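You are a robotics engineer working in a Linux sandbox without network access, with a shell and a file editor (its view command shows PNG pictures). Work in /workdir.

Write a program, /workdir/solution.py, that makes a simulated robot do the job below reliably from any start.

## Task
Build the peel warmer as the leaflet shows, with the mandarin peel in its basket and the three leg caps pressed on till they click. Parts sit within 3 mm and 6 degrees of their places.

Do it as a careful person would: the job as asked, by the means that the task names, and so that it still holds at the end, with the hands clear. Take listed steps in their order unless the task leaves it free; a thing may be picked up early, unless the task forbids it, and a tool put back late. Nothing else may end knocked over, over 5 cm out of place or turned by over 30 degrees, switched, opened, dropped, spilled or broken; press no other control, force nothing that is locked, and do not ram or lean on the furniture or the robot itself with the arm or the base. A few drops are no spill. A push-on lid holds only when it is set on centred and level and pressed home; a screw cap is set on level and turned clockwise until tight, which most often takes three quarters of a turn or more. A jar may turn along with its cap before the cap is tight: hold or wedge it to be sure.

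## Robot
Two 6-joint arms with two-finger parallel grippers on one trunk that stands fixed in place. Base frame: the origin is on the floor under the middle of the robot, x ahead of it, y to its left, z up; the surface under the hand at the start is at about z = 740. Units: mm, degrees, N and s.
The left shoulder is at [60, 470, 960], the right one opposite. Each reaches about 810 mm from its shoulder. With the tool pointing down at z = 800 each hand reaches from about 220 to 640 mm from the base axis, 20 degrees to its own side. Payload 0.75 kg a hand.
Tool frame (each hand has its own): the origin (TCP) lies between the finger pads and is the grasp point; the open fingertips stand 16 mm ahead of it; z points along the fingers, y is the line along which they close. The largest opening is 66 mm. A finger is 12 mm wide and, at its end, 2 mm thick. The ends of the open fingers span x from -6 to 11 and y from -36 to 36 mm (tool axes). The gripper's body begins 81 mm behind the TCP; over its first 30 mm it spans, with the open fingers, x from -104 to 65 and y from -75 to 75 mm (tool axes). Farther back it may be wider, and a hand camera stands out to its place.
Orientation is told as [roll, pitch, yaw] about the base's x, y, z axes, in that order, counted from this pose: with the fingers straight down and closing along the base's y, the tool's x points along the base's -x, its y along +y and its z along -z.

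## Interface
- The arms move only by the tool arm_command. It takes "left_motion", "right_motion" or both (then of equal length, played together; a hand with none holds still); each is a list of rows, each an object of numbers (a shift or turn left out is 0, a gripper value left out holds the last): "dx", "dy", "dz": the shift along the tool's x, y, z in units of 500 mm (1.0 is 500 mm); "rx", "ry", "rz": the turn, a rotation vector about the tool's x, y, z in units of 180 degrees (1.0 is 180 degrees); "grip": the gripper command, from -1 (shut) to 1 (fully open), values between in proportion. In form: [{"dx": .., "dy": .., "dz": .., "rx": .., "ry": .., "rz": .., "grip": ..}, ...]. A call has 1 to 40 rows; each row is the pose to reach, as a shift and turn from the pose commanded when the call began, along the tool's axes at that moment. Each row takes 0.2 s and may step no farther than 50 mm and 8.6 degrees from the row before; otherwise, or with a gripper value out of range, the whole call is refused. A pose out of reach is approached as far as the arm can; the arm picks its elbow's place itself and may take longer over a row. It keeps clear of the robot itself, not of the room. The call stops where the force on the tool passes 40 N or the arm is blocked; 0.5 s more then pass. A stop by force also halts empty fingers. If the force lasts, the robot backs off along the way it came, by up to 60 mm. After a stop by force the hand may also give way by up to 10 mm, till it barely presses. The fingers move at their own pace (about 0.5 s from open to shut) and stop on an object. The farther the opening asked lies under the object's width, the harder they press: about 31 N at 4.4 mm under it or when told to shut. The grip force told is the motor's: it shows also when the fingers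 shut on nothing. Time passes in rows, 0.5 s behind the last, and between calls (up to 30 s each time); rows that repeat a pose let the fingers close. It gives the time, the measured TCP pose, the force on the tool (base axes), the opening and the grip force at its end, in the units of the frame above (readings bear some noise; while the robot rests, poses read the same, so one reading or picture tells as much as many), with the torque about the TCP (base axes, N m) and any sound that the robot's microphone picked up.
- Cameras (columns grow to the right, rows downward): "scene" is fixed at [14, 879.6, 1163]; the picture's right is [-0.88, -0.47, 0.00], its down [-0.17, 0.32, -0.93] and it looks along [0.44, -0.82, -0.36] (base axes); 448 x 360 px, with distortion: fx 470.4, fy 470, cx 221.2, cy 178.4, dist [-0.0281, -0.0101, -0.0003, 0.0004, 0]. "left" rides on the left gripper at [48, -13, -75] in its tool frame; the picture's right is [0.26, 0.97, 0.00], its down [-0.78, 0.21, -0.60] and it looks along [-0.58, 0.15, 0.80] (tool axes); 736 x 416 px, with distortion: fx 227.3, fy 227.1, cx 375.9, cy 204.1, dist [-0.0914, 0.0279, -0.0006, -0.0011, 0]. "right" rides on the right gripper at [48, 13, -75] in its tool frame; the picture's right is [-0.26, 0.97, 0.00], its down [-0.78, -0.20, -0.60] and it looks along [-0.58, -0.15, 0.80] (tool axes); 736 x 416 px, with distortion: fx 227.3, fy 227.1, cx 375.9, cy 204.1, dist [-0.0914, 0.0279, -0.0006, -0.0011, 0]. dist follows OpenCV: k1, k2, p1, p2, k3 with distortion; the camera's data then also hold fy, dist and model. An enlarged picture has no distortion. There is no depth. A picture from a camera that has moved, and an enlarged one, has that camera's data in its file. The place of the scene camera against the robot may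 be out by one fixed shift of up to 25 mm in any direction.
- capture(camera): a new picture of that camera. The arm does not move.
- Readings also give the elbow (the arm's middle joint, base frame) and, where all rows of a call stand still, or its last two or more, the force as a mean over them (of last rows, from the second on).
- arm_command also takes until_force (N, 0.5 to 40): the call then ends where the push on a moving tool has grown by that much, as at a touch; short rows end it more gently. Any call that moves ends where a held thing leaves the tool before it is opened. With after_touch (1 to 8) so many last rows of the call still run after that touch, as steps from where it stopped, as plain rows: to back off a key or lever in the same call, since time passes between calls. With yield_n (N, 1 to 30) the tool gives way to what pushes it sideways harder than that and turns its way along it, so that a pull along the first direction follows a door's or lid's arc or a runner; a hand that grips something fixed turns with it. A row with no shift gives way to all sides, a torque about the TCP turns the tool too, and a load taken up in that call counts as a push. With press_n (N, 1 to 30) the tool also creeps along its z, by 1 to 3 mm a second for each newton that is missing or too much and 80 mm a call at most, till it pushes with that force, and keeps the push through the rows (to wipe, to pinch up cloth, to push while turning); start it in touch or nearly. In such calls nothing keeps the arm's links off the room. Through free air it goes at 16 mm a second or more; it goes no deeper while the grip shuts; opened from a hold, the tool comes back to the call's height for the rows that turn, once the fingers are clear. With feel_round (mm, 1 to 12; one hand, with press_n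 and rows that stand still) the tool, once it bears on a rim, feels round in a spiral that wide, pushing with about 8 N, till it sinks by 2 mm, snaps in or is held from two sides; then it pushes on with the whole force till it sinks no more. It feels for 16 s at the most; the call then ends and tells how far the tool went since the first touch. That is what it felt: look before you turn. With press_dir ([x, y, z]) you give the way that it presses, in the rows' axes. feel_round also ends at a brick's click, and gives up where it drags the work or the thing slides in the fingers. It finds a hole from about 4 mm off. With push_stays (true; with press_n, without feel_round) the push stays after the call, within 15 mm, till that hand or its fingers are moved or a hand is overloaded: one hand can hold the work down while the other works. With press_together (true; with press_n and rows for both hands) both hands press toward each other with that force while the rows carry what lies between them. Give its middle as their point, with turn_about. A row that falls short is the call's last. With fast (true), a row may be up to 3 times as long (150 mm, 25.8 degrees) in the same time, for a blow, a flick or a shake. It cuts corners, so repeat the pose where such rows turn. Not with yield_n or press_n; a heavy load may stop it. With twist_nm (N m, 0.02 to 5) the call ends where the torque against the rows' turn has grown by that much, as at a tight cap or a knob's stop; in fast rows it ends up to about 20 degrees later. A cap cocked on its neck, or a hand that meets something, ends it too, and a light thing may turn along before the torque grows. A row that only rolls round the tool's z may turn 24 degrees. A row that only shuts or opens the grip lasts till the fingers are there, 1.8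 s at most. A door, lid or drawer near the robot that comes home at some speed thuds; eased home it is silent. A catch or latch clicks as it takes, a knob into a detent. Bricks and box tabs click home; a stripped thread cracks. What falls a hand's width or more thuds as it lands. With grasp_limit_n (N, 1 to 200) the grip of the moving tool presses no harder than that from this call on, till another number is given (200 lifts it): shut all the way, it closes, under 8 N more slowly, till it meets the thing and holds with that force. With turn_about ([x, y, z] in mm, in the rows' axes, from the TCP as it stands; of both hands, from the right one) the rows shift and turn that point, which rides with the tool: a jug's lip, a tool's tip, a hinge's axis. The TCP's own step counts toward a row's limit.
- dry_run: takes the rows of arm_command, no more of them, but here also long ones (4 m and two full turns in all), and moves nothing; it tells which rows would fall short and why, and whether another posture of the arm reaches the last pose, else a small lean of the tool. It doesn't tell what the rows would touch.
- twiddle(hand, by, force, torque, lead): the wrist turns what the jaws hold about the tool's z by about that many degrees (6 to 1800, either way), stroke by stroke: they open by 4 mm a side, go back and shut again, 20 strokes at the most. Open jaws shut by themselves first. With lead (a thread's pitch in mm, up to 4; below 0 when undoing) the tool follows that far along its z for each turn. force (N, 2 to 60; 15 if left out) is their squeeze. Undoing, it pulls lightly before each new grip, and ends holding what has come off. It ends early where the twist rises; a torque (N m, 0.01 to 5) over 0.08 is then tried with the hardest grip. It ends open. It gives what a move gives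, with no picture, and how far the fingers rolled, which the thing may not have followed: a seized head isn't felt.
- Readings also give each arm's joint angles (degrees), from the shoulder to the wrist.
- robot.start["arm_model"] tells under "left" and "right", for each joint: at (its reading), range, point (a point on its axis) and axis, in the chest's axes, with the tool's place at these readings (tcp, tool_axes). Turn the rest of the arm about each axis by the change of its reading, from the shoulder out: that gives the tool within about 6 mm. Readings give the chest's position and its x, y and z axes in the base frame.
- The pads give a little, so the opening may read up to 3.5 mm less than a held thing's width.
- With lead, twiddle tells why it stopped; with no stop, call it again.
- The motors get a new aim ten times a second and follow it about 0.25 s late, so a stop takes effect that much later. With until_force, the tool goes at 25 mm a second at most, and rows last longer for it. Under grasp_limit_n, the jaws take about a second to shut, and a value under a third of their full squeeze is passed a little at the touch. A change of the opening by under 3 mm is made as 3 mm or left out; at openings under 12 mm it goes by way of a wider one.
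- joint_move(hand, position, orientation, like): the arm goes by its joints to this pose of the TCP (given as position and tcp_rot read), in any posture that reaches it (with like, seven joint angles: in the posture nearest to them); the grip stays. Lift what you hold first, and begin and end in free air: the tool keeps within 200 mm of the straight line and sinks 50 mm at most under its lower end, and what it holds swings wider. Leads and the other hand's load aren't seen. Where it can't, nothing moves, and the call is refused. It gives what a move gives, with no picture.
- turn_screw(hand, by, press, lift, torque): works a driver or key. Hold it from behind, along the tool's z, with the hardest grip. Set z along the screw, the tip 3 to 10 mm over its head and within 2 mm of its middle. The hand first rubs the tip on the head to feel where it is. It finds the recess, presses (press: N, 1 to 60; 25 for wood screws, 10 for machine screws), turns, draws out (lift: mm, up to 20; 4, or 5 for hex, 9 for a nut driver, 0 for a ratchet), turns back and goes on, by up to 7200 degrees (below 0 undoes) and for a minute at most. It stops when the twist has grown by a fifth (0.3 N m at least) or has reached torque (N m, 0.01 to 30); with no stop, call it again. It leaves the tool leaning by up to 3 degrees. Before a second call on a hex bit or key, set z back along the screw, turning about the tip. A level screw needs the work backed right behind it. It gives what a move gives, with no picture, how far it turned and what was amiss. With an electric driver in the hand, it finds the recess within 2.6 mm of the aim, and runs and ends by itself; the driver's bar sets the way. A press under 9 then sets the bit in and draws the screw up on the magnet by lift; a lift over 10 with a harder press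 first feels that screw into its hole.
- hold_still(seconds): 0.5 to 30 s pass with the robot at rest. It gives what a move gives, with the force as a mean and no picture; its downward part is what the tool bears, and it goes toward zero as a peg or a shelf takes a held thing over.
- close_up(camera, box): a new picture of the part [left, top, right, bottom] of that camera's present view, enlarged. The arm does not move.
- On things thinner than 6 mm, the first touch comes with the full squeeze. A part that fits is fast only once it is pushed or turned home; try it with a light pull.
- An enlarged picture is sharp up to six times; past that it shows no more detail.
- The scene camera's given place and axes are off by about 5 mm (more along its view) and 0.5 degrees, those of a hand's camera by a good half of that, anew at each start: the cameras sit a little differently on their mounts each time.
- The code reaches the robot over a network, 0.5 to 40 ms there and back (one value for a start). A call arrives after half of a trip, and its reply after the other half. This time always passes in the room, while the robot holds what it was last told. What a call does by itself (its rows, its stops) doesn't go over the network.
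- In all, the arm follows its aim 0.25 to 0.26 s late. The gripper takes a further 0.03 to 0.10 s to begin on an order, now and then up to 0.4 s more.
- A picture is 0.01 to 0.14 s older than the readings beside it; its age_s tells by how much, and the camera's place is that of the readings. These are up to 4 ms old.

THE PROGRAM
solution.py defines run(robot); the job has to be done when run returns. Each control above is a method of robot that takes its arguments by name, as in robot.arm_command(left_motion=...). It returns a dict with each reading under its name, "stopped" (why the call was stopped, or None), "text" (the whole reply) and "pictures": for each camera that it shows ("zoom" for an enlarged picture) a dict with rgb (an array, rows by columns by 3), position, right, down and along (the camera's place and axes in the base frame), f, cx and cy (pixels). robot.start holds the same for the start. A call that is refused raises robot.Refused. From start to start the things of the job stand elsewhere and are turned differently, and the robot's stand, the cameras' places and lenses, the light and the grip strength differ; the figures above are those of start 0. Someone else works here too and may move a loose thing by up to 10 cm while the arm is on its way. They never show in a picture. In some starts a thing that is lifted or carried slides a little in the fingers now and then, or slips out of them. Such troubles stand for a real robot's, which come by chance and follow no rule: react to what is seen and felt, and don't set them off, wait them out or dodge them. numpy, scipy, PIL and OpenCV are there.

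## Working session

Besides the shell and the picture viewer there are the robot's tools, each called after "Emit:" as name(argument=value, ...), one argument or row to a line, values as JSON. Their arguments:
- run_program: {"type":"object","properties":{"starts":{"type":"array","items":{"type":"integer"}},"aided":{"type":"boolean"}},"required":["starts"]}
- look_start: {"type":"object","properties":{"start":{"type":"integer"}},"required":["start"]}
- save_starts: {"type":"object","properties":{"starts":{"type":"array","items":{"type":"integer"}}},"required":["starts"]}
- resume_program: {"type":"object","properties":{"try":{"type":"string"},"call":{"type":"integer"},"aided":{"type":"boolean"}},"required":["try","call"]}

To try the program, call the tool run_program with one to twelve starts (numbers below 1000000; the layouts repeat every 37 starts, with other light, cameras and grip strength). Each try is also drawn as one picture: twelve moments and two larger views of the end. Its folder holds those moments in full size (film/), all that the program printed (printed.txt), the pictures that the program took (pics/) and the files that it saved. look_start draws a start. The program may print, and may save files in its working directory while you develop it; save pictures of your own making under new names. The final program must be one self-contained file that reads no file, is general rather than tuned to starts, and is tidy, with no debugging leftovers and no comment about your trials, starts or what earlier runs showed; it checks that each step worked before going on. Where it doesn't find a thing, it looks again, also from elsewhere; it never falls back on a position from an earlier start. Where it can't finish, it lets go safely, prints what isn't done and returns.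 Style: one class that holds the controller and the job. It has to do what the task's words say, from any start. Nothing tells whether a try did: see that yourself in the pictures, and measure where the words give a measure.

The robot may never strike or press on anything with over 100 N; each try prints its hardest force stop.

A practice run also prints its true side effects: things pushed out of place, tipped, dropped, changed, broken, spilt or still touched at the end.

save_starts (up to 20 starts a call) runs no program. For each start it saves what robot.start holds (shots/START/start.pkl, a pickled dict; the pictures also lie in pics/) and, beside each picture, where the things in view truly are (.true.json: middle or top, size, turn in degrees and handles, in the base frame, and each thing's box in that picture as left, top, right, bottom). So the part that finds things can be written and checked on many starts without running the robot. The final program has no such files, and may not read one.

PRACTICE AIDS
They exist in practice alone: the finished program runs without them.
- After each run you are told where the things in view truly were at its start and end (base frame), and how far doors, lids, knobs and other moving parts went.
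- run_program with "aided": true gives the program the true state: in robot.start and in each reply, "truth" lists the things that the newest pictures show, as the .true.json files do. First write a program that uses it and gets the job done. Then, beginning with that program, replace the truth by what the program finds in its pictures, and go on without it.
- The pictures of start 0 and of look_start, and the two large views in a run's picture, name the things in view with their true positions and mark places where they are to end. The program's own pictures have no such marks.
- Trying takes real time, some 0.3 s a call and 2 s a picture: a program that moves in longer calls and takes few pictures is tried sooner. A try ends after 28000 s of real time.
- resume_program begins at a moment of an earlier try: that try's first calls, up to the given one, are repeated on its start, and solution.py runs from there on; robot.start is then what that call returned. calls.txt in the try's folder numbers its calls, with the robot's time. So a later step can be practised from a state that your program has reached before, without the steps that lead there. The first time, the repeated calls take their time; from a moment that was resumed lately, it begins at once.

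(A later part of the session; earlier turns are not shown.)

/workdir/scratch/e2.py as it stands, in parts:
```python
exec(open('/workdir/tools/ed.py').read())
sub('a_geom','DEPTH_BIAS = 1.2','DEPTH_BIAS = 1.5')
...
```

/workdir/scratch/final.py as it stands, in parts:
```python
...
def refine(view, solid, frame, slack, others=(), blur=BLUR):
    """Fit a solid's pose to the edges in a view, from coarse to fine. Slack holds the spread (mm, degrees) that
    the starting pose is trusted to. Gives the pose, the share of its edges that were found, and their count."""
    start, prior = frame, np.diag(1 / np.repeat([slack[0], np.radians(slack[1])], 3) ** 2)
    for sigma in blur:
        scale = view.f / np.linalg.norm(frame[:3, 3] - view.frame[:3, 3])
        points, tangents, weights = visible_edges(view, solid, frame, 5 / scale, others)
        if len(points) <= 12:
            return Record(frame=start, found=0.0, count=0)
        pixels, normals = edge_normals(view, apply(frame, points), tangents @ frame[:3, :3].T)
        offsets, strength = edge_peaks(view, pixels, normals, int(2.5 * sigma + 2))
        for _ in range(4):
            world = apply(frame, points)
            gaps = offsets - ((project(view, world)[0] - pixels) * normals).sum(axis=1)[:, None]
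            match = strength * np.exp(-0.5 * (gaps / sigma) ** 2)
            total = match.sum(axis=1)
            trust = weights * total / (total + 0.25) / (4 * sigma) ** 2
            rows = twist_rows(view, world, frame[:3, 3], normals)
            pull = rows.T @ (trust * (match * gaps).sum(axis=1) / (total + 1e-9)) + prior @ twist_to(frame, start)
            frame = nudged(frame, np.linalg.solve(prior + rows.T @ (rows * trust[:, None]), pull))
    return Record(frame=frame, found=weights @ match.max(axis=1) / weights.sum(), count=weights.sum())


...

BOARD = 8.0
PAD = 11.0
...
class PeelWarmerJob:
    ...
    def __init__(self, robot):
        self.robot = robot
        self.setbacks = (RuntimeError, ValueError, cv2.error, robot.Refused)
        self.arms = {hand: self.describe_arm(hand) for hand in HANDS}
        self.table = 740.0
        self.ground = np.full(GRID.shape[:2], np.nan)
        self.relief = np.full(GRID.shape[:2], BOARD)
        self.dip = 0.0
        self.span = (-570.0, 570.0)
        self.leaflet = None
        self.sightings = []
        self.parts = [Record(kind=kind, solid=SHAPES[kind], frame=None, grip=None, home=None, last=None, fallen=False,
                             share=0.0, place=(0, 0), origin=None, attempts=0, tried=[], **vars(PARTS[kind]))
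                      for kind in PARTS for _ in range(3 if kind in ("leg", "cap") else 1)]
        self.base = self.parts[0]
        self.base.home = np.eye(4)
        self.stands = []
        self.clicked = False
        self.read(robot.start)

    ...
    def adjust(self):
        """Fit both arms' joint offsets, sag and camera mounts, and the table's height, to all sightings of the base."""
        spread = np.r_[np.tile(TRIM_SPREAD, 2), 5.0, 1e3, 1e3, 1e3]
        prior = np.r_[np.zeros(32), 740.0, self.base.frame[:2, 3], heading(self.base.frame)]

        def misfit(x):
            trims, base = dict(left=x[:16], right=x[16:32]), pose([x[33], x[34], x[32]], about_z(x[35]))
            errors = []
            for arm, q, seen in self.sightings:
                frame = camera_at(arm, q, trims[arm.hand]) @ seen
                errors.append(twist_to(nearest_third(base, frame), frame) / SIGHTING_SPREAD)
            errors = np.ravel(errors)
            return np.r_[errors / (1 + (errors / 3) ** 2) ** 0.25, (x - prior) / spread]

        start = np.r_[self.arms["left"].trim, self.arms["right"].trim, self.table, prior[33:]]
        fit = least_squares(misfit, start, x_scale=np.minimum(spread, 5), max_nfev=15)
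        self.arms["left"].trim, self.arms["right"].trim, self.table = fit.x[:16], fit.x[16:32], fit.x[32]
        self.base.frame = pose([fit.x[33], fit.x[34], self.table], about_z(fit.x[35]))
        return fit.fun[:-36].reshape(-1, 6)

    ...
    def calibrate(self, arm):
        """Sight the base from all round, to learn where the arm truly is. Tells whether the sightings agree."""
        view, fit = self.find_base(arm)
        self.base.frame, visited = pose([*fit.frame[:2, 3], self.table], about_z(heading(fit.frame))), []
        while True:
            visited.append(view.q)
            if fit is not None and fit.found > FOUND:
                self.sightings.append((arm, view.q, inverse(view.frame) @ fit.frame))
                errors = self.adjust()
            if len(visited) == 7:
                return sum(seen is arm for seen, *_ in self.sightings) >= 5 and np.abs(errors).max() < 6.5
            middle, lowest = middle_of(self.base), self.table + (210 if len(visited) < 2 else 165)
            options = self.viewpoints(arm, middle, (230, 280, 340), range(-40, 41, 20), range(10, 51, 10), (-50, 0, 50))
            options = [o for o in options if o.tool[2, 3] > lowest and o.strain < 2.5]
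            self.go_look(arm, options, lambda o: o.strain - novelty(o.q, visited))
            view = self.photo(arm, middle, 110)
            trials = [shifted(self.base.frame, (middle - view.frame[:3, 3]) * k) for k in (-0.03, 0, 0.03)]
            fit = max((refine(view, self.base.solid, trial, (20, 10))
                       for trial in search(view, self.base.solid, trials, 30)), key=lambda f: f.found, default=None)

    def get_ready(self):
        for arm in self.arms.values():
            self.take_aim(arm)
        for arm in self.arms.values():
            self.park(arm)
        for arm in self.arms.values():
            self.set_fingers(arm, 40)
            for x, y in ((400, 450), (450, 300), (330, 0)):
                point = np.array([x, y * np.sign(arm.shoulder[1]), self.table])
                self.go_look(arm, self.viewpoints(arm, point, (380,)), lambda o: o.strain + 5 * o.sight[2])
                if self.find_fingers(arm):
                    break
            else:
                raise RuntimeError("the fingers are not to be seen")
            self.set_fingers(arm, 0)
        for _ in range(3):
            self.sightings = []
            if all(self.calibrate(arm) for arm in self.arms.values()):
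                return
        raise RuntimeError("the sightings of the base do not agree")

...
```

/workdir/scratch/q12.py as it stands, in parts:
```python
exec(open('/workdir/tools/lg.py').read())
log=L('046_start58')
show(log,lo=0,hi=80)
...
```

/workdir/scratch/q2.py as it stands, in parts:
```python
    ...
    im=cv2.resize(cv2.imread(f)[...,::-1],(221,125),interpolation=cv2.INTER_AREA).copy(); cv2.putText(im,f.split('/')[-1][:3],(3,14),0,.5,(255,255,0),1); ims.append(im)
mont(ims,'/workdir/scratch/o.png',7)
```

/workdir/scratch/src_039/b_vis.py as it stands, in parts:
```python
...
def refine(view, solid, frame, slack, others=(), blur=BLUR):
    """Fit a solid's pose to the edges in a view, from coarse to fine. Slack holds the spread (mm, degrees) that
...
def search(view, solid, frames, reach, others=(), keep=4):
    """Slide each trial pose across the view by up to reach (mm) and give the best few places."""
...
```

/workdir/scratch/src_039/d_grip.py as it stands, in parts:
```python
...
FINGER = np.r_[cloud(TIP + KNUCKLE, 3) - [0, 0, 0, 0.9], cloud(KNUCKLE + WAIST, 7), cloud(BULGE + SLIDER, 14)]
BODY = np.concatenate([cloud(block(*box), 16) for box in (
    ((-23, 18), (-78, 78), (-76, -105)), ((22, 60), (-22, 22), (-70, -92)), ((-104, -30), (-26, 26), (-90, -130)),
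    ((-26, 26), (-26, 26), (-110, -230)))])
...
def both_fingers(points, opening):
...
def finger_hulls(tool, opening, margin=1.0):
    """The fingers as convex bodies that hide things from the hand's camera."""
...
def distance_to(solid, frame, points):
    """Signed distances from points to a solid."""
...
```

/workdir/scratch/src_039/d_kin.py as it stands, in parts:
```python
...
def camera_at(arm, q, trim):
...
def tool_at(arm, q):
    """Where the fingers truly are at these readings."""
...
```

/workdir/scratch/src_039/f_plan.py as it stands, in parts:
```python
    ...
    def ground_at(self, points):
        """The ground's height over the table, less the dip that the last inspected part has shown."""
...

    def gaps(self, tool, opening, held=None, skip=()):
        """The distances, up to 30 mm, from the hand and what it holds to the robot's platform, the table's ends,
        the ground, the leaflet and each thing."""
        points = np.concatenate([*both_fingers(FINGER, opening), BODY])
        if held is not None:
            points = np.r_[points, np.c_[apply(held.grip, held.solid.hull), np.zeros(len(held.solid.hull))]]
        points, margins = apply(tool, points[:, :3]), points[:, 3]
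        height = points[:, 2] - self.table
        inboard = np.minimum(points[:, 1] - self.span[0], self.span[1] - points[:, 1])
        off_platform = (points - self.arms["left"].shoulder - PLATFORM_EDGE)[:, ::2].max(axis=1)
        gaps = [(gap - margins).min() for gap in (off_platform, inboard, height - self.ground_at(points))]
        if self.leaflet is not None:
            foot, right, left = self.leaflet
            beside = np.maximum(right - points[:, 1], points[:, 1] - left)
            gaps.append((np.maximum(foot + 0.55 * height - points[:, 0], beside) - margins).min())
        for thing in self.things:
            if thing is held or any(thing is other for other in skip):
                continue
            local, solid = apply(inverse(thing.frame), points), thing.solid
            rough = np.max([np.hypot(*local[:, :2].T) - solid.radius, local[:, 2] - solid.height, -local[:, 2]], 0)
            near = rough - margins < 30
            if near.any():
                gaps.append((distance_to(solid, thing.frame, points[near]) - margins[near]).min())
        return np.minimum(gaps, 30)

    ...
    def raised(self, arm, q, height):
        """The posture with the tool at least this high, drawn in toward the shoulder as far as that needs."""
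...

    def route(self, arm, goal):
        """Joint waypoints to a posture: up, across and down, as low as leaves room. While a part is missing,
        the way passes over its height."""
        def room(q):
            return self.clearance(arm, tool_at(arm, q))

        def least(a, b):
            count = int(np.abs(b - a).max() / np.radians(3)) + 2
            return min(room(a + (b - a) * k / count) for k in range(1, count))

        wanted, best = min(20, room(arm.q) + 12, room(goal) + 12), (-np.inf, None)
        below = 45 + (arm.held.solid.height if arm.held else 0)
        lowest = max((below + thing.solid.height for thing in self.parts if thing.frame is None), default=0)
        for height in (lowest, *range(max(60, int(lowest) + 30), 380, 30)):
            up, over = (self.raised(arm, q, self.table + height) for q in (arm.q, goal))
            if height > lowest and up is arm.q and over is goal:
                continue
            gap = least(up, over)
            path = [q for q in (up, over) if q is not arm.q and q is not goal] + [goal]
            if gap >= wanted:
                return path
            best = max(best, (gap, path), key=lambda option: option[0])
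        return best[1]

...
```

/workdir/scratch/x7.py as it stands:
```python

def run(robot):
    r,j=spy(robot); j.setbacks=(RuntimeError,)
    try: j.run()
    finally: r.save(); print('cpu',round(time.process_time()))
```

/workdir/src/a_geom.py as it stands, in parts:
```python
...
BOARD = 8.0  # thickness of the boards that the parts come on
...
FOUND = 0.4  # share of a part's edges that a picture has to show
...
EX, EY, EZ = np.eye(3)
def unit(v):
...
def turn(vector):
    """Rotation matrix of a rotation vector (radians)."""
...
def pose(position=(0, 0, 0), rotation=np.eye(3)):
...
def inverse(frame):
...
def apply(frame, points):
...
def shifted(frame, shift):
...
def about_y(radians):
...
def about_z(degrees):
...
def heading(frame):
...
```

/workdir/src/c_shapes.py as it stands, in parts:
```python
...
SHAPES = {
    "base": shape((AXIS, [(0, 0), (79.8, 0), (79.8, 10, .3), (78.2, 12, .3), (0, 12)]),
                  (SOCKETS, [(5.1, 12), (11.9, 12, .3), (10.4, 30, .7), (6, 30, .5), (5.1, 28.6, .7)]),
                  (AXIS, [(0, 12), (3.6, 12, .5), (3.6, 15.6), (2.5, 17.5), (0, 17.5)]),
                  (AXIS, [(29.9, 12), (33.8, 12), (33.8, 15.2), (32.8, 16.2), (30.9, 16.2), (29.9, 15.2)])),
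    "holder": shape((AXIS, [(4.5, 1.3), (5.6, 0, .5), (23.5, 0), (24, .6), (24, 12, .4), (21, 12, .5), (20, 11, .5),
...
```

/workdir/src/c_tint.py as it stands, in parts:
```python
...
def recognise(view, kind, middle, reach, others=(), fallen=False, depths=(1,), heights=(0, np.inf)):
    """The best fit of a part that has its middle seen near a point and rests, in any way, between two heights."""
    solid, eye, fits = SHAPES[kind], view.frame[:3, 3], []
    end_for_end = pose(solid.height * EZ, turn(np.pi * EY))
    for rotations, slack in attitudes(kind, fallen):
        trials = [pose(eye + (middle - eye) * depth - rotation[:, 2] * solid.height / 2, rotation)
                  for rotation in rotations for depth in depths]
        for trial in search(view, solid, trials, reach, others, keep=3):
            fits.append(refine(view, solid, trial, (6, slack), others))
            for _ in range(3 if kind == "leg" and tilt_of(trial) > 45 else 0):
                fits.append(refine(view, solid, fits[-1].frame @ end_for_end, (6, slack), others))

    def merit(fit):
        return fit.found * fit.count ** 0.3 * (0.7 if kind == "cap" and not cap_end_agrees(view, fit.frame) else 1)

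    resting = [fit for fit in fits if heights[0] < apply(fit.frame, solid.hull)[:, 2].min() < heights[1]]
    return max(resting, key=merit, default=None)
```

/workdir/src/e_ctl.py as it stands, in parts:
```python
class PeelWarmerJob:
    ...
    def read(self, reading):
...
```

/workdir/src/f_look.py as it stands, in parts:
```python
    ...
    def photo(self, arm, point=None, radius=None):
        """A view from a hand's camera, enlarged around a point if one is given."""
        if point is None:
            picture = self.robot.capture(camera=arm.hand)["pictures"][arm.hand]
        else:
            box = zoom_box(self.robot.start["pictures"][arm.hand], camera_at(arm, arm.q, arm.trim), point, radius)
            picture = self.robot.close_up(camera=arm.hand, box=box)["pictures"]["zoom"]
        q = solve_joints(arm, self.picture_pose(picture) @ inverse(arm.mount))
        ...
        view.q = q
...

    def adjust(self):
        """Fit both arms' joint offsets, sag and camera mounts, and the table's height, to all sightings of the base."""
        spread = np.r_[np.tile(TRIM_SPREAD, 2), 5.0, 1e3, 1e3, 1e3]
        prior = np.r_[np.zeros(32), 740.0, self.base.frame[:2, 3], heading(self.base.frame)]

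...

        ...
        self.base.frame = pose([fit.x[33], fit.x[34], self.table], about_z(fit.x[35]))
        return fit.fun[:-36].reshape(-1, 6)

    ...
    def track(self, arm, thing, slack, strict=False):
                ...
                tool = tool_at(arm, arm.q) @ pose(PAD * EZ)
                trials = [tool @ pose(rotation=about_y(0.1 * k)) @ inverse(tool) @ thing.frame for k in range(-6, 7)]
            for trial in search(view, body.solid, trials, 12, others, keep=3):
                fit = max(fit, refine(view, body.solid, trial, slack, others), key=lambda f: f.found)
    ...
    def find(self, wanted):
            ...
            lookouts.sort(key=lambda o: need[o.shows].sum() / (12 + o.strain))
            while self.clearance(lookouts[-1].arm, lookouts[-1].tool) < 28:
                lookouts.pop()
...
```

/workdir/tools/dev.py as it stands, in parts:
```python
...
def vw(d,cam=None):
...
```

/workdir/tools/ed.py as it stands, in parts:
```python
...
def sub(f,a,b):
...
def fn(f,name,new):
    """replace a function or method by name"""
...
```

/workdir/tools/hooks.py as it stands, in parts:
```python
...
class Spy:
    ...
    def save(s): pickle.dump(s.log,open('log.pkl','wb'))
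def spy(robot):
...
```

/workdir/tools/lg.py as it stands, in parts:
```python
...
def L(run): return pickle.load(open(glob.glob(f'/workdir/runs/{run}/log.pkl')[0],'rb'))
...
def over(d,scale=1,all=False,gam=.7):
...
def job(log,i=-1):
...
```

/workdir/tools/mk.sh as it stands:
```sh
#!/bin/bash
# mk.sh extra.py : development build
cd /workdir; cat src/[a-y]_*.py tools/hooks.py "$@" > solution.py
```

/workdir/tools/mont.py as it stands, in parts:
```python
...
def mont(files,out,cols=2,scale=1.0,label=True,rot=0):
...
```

```bash
cd /workdir && cat > scratch/q14.py <<'E'
exec(open('/workdir/tools/lg.py').read())
log=L('046_start58')
ims=[]
for i in (15,18,20,22,24,26,28,31,32,34,47,48,50,52,54,56,58,60):
    d=log[i]; p=list(d['pictures'].values())[0]; im=cv2.imdecode(p['rgb'],1)[...,::-1].copy(); im=cv2.resize(im,None,fx=.66,fy=.66,interpolation=cv2.INTER_AREA)
    if i==32: im=cv2.resize(over(d),None,fx=.66,fy=.66,interpolation=cv2.INTER_AREA)
    cv2.putText(im,str(i),(5,20),0,.6,(255,255,255),2); ims.append(im)
mont(ims,'/workdir/scratch/o.png',3)
E
python3 scratch/q14.py
```

```text
(no output)
```

View /workdir/scratch/o.png

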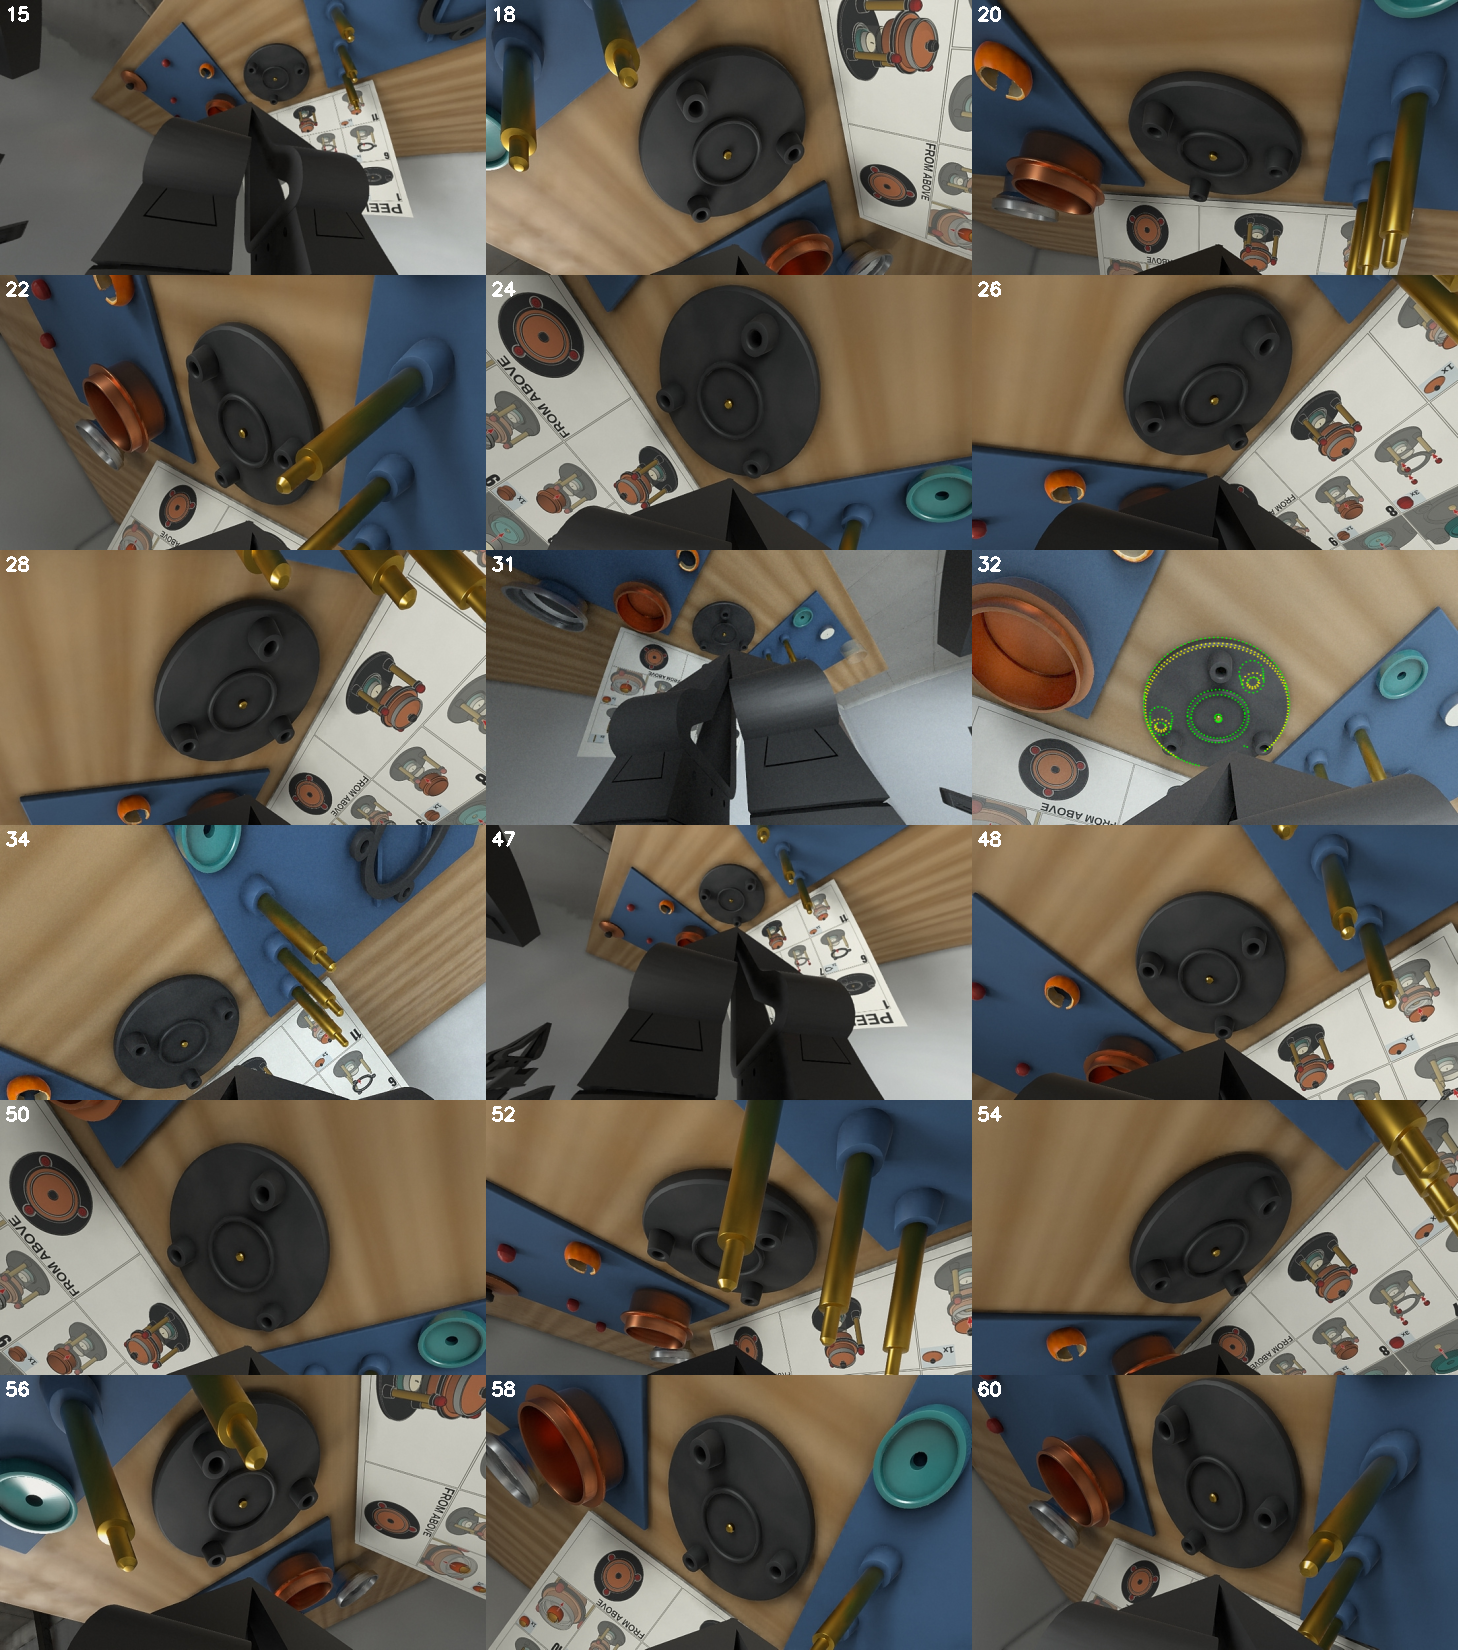

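```bash
cd /workdir && cat > scratch/q15.py <<'E'
exec(open('/workdir/tools/lg.py').read())
import sys
for r in sorted(glob.glob('/workdir/runs/0[34][0-9]_start*/log.pkl')):
    r=r.split('/')[-2]
    if r<'038': continue
    log=L(r)
    if not any('snap' in d for d in log): continue
    j=job(log,0); first=[i for i,d in enumerate(log) if d['tag']=='holder'][0]
    legs=[]
    for d in log[:first]:
        if 'things' in d: legs=[f for k,f in d['things'] if k=='leg']
    P=np.concatenate([*both_fingers(FINGER,0),BODY])[:,:3]
    s=r; worst=[]
    for i,d in enumerate(log[:first]):
        if 'aims' in d and len(d['aims'])>1:
            arm=j.arms[d['h']]; off=d['aim']-d['q']; way=[d['q0']]+[a-off for a in d['aims'][1:]]
            low=1e9; near=1e9
            for a,b in zip(way,way[1:]):
                for k in np.linspace(0,1,15):
                    p=apply(tool_at(arm,a+(b-a)*k),P); low=min(low,p[:,2].min())
                    for f in legs: near=min(near,distance_to(SHAPES['leg'],f,p[::2]).min())
            worst.append((round(low-j.table),round(near),i))
    print(r,sorted(worst)[:4],'nearest',min(w[1:] for w in worst))
E
python3 scratch/q15.py
```

```text
038_start38 [(89, 70, 21), (100, 285, 42), (104, 70, 23), (138, 224, 36)] nearest (46, 19)
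038_start39 [(120, 52, 25), (134, 45, 19), (136, 269, 35), (143, 61, 23)] nearest (45, 19)
038_start42 [(101, 267, 37), (130, 210, 43), (134, 46, 19), (142, 226, 39)] nearest (46, 19)
038_start44 [(115, 250, 39), (134, 224, 35), (152, 55, 19), (155, 147, 21)] nearest (55, 19)
038_start46 [(91, 98, 21), (96, 309, 37), (105, 44, 23), (110, 217, 39)] nearest (44, 23)
038_start73 [(91, 95, 21), (104, 94, 23), (137, 209, 39), (141, 298, 35)] nearest (69, 19)
040_start48 [(97, 36, 21), (108, 237, 39), (111, 36, 23), (132, 190, 35)] nearest (36, 21)
045_start41 [(100, 110, 21), (103, 305, 37), (112, 110, 23), (132, 241, 43)] nearest (81, 19)
045_start44 [(92, 71, 21), (114, 249, 39), (134, 224, 35), (152, 48, 19)] nearest (48, 19)
045_start48 [(97, 36, 21), (108, 237, 39), (111, 36, 23), (133, 190, 35)] nearest (36, 21)
045_start58 [(98, 239, 37), (102, 45, 21), (133, 192, 43), (139, 150, 39)] nearest (40, 19)
046_start41 [(98, 104, 21), (103, 295, 37), (107, 249, 43), (112, 104, 23)] nearest (74, 19)
046_start48 [(97, 37, 21), (108, 237, 39), (111, 36, 23), (132, 190, 35)] nearest (36, 23)
046_start58 [(93, 246, 39), (98, 239, 69), (99, 67, 53), (101, 70, 21)] nearest (3, 55)
```

```bash
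cd /workdir && cat > scratch/e4.py <<'E'
exec(open('/workdir/tools/ed.py').read())
sub('f_plan','''    def gaps(self, tool, opening, held=None, skip=()):
        """The distances, up to 30 mm, from the hand and what it holds to the robot's platform, the table's ends,
        the ground, the leaflet and each thing."""''','''    def gaps(self, tool, opening, held=None, skip=(), floor=-np.inf):
        """The distances, up to 30 mm, from the hand and what it holds to the robot's platform, the table's ends,
        the ground or a floor above it, the leaflet and each thing."""''')
sub('f_plan','''        gaps = [(gap - margins).min() for gap in (off_platform, inboard, height - self.ground_at(points))]
''','''        off_ground = height - np.maximum(self.ground_at(points), floor)
        gaps = [(gap - margins).min() for gap in (off_platform, inboard, off_ground)]
''')
fn('f_plan','clearance','''
    def clearance(self, arm, tool, floor=-np.inf):
        return self.gaps(tool, max(arm.opening, arm.width), arm.held, floor=floor).min()
''')
fn('f_plan','route','''
    def route(self, arm, goal):
        """Joint waypoints to a posture: up, across and down, as low as leaves room. While a part is missing,
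        the way passes over its height."""
        def least(a, b):
            count = int(np.abs(b - a).max() / np.radians(3)) + 2
            return min(self.clearance(arm, tool_at(arm, a + (b - a) * k / count), floor) for k in range(1, count))

        floor = max((BOARD + thing.solid.height for thing in self.parts if thing.frame is None), default=-np.inf)
        lowest = max(0, floor + 40 + (arm.held.solid.height if arm.held else 0))
        wanted, best = min(8, *(self.clearance(arm, tool_at(arm, q)) for q in (arm.q, goal))) + 12, (-np.inf, None)
        for height in (lowest, *range(max(60, int(lowest) + 30), 380, 30)):
            up, over = (self.raised(arm, q, self.table + height) for q in (arm.q, goal))
            if height > lowest and up is arm.q and over is goal:
                continue
            gap = least(up, over)
            path = [q for q in (up, over) if q is not arm.q and q is not goal] + [goal]
            if gap >= wanted:
                return path
            best = max(best, (gap, path), key=lambda option: option[0])
        return best[1]
''')
sub('c_tint','''    resting = [fit''','''    if fits and kind in ("base", "ring"):
        best = max(fits, key=merit).frame
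        fits += [refine(view, solid, best @ pose(rotation=about_z(a)), (3, 3), others) for a in range(10, 120, 10)]
    resting = [fit''')
sub('f_look','''                trials = [tool @ pose(rotation=about_y(0.1 * k)) @ inverse(tool) @ thing.frame for k in range(-6, 7)]
''','''                droop = unit(np.cross(EY, thing.grip[:3, 2]))
                turns = [0.1 * k * EY for k in range(-6, 7)] + [0.07 * k * droop for k in (-2, -1, 1, 2)]
                trials = [tool @ pose(rotation=turn(vector)) @ inverse(tool) @ thing.frame for vector in turns]
''')
E
python3 scratch/e4.py; cat > scratch/q16.py <<'E'
exec(open('/workdir/tools/lg.py').read())
P=np.concatenate([*both_fingers(FINGER,0),BODY])[:,:3]
for r in ('038_start38','038_start46','045_start48','046_start58'):
    log=L(r); j=job(log,0); first=[i for i,d in enumerate(log) if d['tag']=='holder'][0]
    for t in j.parts[1:]: t.frame=None
    j.stands=[]; j.leaflet=None; j.relief[:]=BOARD; j.dip=0
    out=[]
    for i,d in enumerate(log[:first]):
        if 'aims' in d and len(d['aims'])>1:
            arm=j.arms[d['h']]; arm.q=d['q0']; arm.held=None; arm.opening=arm.width=0
            way=[arm.q]+j.route(arm,d['q'])
            low=min(apply(tool_at(arm,a+(b-a)*k),P)[:,2].min() for a,b in zip(way,way[1:]) for k in np.linspace(0,1,15))
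            top=max(tool_at(arm,a)[2,3] for a in way)
            out.append((round(low-j.table),round(apply(tool_at(arm,d['q']),P)[:,2].min()-j.table),round(top-j.table),len(way)-1,i))
    print(r,sorted(out)[:7])
log=L('046_start58'); d=log[32]; v=vw(d); v.fingers=finger_hulls(d['tool'],d['op'])
f=recognise(v,'base',d['rec'][1],30,depths=(0.92,0.96,1,1.04,1.08)); print(f.found,heading(f.frame)%120,heading(d['rec'][2][0])%120)
E
python3 scratch/q16.py
```

```text
038_start38 [(148, 163, 214, 2, 36), (150, 150, 227, 3, 23), (150, 193, 208, 1, 44), (151, 194, 211, 2, 25), (153, 153, 233, 1, 19), (153, 158, 227, 3, 21), (153, 166, 227, 3, 42)]
038_start46 [(150, 190, 205, 1, 25), (152, 152, 227, 3, 23), (153, 153, 227, 3, 21), (154, 154, 227, 3, 39), (154, 240, 257, 1, 41), (156, 156, 236, 1, 35), (156, 164, 227, 3, 37)]
045_start48 [(153, 153, 175, 1, 37), (153, 157, 227, 3, 39), (153, 192, 207, 1, 25), (155, 155, 227, 3, 23), (157, 184, 201, 1, 41), (158, 158, 235, 1, 19), (158, 161, 227, 3, 21)]
046_start58 [(135, 135, 227, 3, 39), (135, 167, 184, 2, 41), (148, 148, 249, 2, 35), (148, 178, 227, 3, 37), (151, 151, 186, 2, 73), (151, 151, 188, 2, 25), (151, 152, 197, 3, 75)]
0.5758780961780984 89.56728248907514 59.302568548624336
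```

```bash
cd /workdir && cat > scratch/e5.py <<'E'
exec(open('/workdir/tools/ed.py').read())
sub('f_look','''        """Fit both arms' joint offsets, sag and camera mounts, and the table's height, to all sightings of the base."""''',
'''        """Fit both arms' joint offsets, sag and camera mounts, and the table's height, to all sightings of the base.
        Gives the worst misfit, as a multiple of what is to be expected."""''')
sub('f_look','return fit.fun[:-36].reshape(-1, 6)','return np.abs(fit.fun).max()')
E
python3 scratch/e5.py; cat > scratch/q17.py <<'E'
exec(open('/workdir/tools/lg.py').read())
for r in sorted(glob.glob('/workdir/runs/0[34][0-9]_start*/log.pkl')):
    r=r.split('/')[-2]
    if r<'036': continue
    log=L(r)
    if not any('snap' in d for d in log): continue
    j=job(log,0); j.sightings=[]; j.table=740.
    for a in j.arms.values(): a.trim=np.zeros(16)
    out=[]
    for i,d in enumerate(log[:45]):
        if i>14 and d['call']=='close_up' and 'cam' in d and not d['stack']:
            arm=j.arms[d['h']]; v=vw(d); 
            v.fingers=finger_hulls(d['tool'],d['op'])
            if 'rec' in d:
                seen=inverse(v.frame)@d['rec'][2][0]; fr=camera_at(arm,d['q'],arm.trim)@seen
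                j.base.frame=pose([*fr[:2,3],j.table],about_z(heading(fr)))
            else:
                B=[f for k,f in d['things'] if k=='base'][0]; middle=apply(B,15*EZ)
                trials=[shifted(B,(middle-v.frame[:3,3])*k) for k in(-.03,0,.03)]
                fit=max((refine(v,SHAPES['base'],t,(20,10)) for t in search(v,SHAPES['base'],trials,30)),key=lambda f:f.found)
                if fit.found<FOUND: out.append('-'); continue
                seen=inverse(v.frame)@fit.frame
            j.sightings.append((arm,d['q'],seen)); out.append(f'{j.adjust():.1f}')
    print(r,' '.join(out))
E
python3 scratch/q17.py
```

```text
036_start36 
038_start38 0.8 1.6 1.5 1.5 1.4 2.0 2.2 2.2 2.2 2.2 2.4 2.6 2.6
038_start39 0.5 0.6 0.7 0.7 1.0 0.9 1.2 1.2 1.2 1.4 1.5 1.9 2.1
038_start42 0.5 0.7 0.8 1.2 1.2 1.2 1.7 1.7 1.7 1.8 1.8 1.9 1.9 1.9
038_start44 1.0 1.5 2.3 2.5 2.8 2.9 2.8 2.9 3.0 3.2 3.4 3.4 3.5 3.5
038_start46 0.4 0.9 1.4 1.6 1.7 1.9 1.9 1.9 1.8 1.7 1.5 1.8 1.8 1.8
038_start73 0.8 1.4 1.8 1.8 1.8 2.0 1.9 1.9 1.8 1.9 2.1 1.9 2.0 2.2
040_start48 1.0 1.2 1.2 1.7 2.1 2.3 2.4 2.4 2.5 2.8 3.1 3.1 3.1 3.3
045_start41 1.5 1.5 1.4 1.4 2.0 2.3 2.2 2.2 2.2 2.5 2.7 2.8 2.9 2.9
045_start44 1.1 1.5 2.2 2.6 2.6 2.8 2.7 2.8 2.9 3.1 3.4 3.3 3.4 3.4
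045_start48 1.0 1.2 1.2 1.6 2.1 2.2 2.3 2.3 2.5 2.8 3.0 3.0 3.1 3.2
045_start58 1.1 1.3 1.4 1.3 1.3 1.3 1.6 1.6 1.6 1.6 2.3 2.5 2.2 2.4
046_start41 1.5 1.5 1.4 1.4 2.1 2.2 2.3 2.3 2.3 2.5 2.5 2.6 2.6 2.6
046_start48 1.0 1.2 1.2 1.6 1.9 2.1 2.3 2.3 2.5 2.7 3.0 3.0 3.0 3.2
046_start58 1.1 1.3 1.4 1.3 1.3 1.3 1.3 14.3 - - - - - -
```

```bash
cd /workdir && cat > scratch/e6.py <<'E'
exec(open('/workdir/tools/ed.py').read())
sub('f_look','''                errors = self.adjust()
            if len(visited) == 7:
                return sum(seen is arm for seen, *_ in self.sightings) >= 5 and np.abs(errors).max() < 6.5
''','''                if self.adjust() > 6.5:
                    return False
            if len(visited) == 7:
                return sum(seen is arm for seen, *_ in self.sightings) >= 5
''')
sub('f_look','''        for _ in range(3):
            self.sightings = []
            if all(self.calibrate(arm) for arm in self.arms.values()):
                return
''','''        for _ in range(4):
            if all(self.calibrate(arm) for arm in self.arms.values()):
                return
            self.sightings, self.table = [], TABLE
            for arm in self.arms.values():
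                arm.trim = np.zeros(16)
''')
sub('f_look','np.zeros(32), 740.0,','np.zeros(32), TABLE,')
sub('e_ctl','self.table = 740.0','self.table = TABLE')
sub('a_geom','BOARD = 8.0 ','TABLE = 740.0  # about the height of the table\nBOARD = 8.0 ')
E
python3 scratch/e6.py; tools/mk.sh scratch/x7.py; python3 tools/final.py scratch/f.py; cat tools/final.py; diff scratch/final_039.py scratch/f.py
```

```text
1902 lines
import re,glob,ast,sys,collections
s=''.join(open(f).read() for f in sorted(glob.glob('/workdir/src/[a-y]_*.py')))
s=re.sub(r'\n{4,}','\n\n\n',s)
s=re.sub(r"(?<!----)(\n+)((?:# ---- [^\n]*\n\n)?(?:#[^\n]*\n)*(?:def|class) )",lambda m:"\n\n\n"+m.group(2),s); s=re.sub(r"\n+(# ---- [^\n]*)\n+(?=(def )?)",lambda m:"\n\n\n"+m.group(1)+"\n\n"+("\n" if m.group(2) else ""),s)
open(sys.argv[1],'w').write(s)
t=ast.parse(s)
uses=collections.Counter([n.id for n in ast.walk(t) if isinstance(n,ast.Name) and isinstance(n.ctx,ast.Load)]+[n.attr for n in ast.walk(t) if isinstance(n,ast.Attribute) and isinstance(n.ctx,ast.Load)])
for n in ast.walk(t):
    if isinstance(n,ast.FunctionDef):
        if not uses[n.name] and n.name!='__init__': print('unused def',n.name)
        loads={x.id for x in ast.walk(n) if isinstance(x,ast.Name) and isinstance(x.ctx,ast.Load)}
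        for x in ast.walk(n):
            if isinstance(x,ast.Name) and isinstance(x.ctx,ast.Store) and x.id not in loads and x.id!='_': print('unused local',n.name,x.id)
            if isinstance(x,ast.arg) and x.arg not in loads and x.arg!='self': print('unused arg',n.name,x.arg)
    if isinstance(n,ast.Name) and isinstance(n.ctx,ast.Store) and not uses[n.id] and n.id!='_': print('unused',n.id)
    if isinstance(n,ast.Call) and getattr(n.func,'id','')=='Record':
        for k in n.keywords:
            if k.arg and not uses[k.arg]: print('unused field',k.arg)
for i,l in enumerate(s.split('\n')):
    if len(l)>120: print('long',i+1,len(l))
print(len(s.split('\n')),'lines')
17a18
> TABLE = 740.0  # about the height of the table
24a26,27
> NESTED = ("pot", "basket", "lid")  # parts that sit in one another, each with some play
> DEPTH_BIAS = 1.5  # by how much the fitted outline of a nested part lies too far from the camera
437c440
<     "pot": part("copper pot", ["copper"], (40.5, 49), 2.8, 200, "ring", 81.8, 38, 10),
---
>     "pot": part("copper pot", ["copper"], (40.5, 51), 2.8, 200, "ring", 81.8, 38, 10),
566c569
<         return [(spins, 5)] + fallen * [(tipped(12, 5), 8)]
---
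>         return [(spins, 5)] + ([(tipped(12, 5), 8)] if fallen else [])
568c571
<         return [(spins, 0.5)] + fallen * [(tipped(90, 72), 3)]
---
>         return [(spins, 0.5)] + ([(tipped(90, 72), 3)] if fallen else [])
605a609,611
>     if fits and kind in ("base", "ring"):
>         best = max(fits, key=merit).frame
>         fits += [refine(view, solid, best @ pose(rotation=about_z(a)), (3, 3), others) for a in range(10, 120, 10)]
839c845
<         self.table = 740.0
---
>         self.table = TABLE
852c858
<         self.clicked = False
---
>         self.clicked = self.popped = False
894c900,902
<         self.clicked |= any(sound in str(reading.get("heard")) for sound in ("snap", "click"))
---
>         heard = str(reading.get("heard"))
>         self.clicked |= "snap" in heard or "click" in heard
>         self.popped |= "pop" in heard
1005c1013,1014
<         """Fit both arms' joint offsets, sag and camera mounts, and the table's height, to all sightings of the base."""
---
>         """Fit both arms' joint offsets, sag and camera mounts, and the table's height, to all sightings of the base.
>         Gives the worst misfit, as a multiple of what is to be expected."""
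1007c1016
<         prior = np.r_[np.zeros(32), 740.0, self.base.frame[:2, 3], heading(self.base.frame)]
---
>         prior = np.r_[np.zeros(32), TABLE, self.base.frame[:2, 3], heading(self.base.frame)]
1022c1031
<         return fit.fun[:-36].reshape(-1, 6)
---
>         return np.abs(fit.fun).max()
1053c1062,1064
<                 trials = [tool @ pose(rotation=about_y(0.1 * k)) @ inverse(tool) @ thing.frame for k in range(-6, 7)]
---
>                 droop = unit(np.cross(EY, thing.grip[:3, 2]))
>                 turns = [0.1 * k * EY for k in range(-6, 7)] + [0.07 * k * droop for k in (-2, -1, 1, 2)]
>                 trials = [tool @ pose(rotation=turn(vector)) @ inverse(tool) @ thing.frame for vector in turns]
1153c1164,1165
<         fit = recognise(close, thing.kind, middle, reach, self.others(thing), thing.fallen, depths,
---
>         on_top = thing.kind in NESTED and middle[2] > self.table + 80
>         fit = recognise(close, thing.kind, middle, reach, self.others(thing), thing.fallen and not on_top, depths,
1298c1310,1311
<                 errors = self.adjust()
---
>                 if self.adjust() > 6.5:
>                     return False
1300c1313
<                 return sum(seen is arm for seen, *_ in self.sightings) >= 5 and np.abs(errors).max() < 6.5
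---
>                 return sum(seen is arm for seen, *_ in self.sightings) >= 5
1325,1326c1338
<         for _ in range(3):
<             self.sightings = []
---
>         for _ in range(4):
1328a1341,1343
>             self.sightings, self.table = [], TABLE
>             for arm in self.arms.values():
>                 arm.trim = np.zeros(16)
1338c1353
<     def gaps(self, tool, opening, held=None, skip=()):
---
>     def gaps(self, tool, opening, held=None, skip=(), floor=-np.inf):
1340c1355
<         the ground, the leaflet and each thing."""
---
>         the ground or a floor above it, the leaflet and each thing."""
1348c1363,1364
<         gaps = [(gap - margins).min() for gap in (off_platform, inboard, height - self.ground_at(points))]
---
>         off_ground = height - np.maximum(self.ground_at(points), floor)
>         gaps = [(gap - margins).min() for gap in (off_platform, inboard, off_ground)]
1363,1364c1379,1380
<     def clearance(self, arm, tool):
<         return self.gaps(tool, max(arm.opening, arm.width), arm.held).min()
---
>     def clearance(self, arm, tool, floor=-np.inf):
>         return self.gaps(tool, max(arm.opening, arm.width), arm.held, floor=floor).min()
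1394,1396d1409
<         def room(q):
<             return self.clearance(arm, tool_at(arm, q))
< 
1399c1412
<             return min(room(a + (b - a) * k / count) for k in range(1, count))
---
>             return min(self.clearance(arm, tool_at(arm, a + (b - a) * k / count), floor) for k in range(1, count))
1401,1403c1414,1416
<         wanted, best = min(20, room(arm.q) + 12, room(goal) + 12), (-np.inf, None)
<         below = 45 + (arm.held.solid.height if arm.held else 0)
<         lowest = max((below + thing.solid.height for thing in self.parts if thing.frame is None), default=0)
---
>         floor = max((BOARD + thing.solid.height for thing in self.parts if thing.frame is None), default=-np.inf)
>         lowest = max(0, floor + 40 + (arm.held.solid.height if arm.held else 0))
>         wanted, best = min(8, *(self.clearance(arm, tool_at(arm, q)) for q in (arm.q, goal))) + 12, (-np.inf, None)
1615a1629,1638
>     def off_axis(self, arm, thing):
>         """The level shift from the axis of the base and its legs to a nested part that has just been measured."""
>         nested = [other for other in self.things if other.kind in NESTED]
>         firm = compound([(other.solid, other.home) for other in self.parts
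>                          if other.home is not None and other.kind not in (*NESTED, "peel")])
>         view = self.close_look(arm, self.assembly)
>         fit = refine(view, firm, self.base.frame, (3, 0.5), nested, (14,) + BLUR)
>         place = apply(fit.frame if fit.found > FOUND else self.base.frame, thing.seat * EZ)
>         return (thing.frame[:3, 3] - DEPTH_BIAS * unit(middle_of(thing) - view.frame[:3, 3]) - place) * [1, 1, 0]
> 
1621,1622c1644,1645
<             aside = (self.base.frame - thing.frame)[:3, 3] * [1, 1, 0]
<             self.settle(arm, shifted(tool_at(arm, arm.q), aside), thing.grip[:3, 3], (0.9, 2.0))
---
>             aside = self.off_axis(arm, thing)
>             self.settle(arm, shifted(tool_at(arm, arm.q), -aside), thing.grip[:3, 3], (1.0, 2.0))
1664c1687
<         self.steer(arm, backed(tool, 5))
---
>         self.steer(arm, shifted(backed(tool, 4), 2 * EZ))
1698c1721
<                 if thing.kind in ("pot", "basket", "lid"):
---
>                 if thing.kind in NESTED:
1770c1793
<                 return True
---
>                 return thing.kind != "lid" or np.linalg.norm(self.off_axis(arm, thing)) < 2.1 + 0.2 * thing.attempts
1826a1850
>         """Work at a part until it sits. Tells whether that came about."""
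1832c1856,1857
<                     return self.move_base(self.base.frame)
---
>                     self.move_base(self.base.frame)
>                     return True
1838c1863,1871
<         raise RuntimeError(f"the {thing.name} could not be fitted")
---
>         return False
> 
>     def check_caps(self):
>         """See to each fitted cap again. Only a press tells whether it is still home."""
>         self.popped = False
>         for cap in self.parts:
>             if cap.kind == "cap" and cap.home is not None:
>                 cap.home, cap.attempts, cap.fallen = None, 0, True
>                 self.fit_part(cap)
1846c1879,1883
<             self.fit_part(self.next_part(kind))
---
>             thing = self.next_part(kind)
>             if not self.fit_part(thing):
>                 raise RuntimeError(f"the {thing.name} could not be fitted")
>             if self.popped:
>                 self.check_caps()
```

```bash
cd /workdir && cat > scratch/x9.py <<'E'

def run(robot):
    r,j=spy(robot); j.setbacks=(RuntimeError,)
    ch=j.check_hold; done=set(); n={}
    odd=int(robot.start['right_position'][0])%2
    def check(arm):
        k=arm.held.kind; n[k]=n.get(k,0)+1
        if k not in done and n[k]>odd:
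            done.add(k); raise RuntimeError('INJECTED')
        return ch(arm)
    j.check_hold=check
    try: j.run()
    finally: r.save(); print('cpu',round(time.process_time()))
E
tools/mk.sh scratch/x9.py
```

```text
(no output)
```

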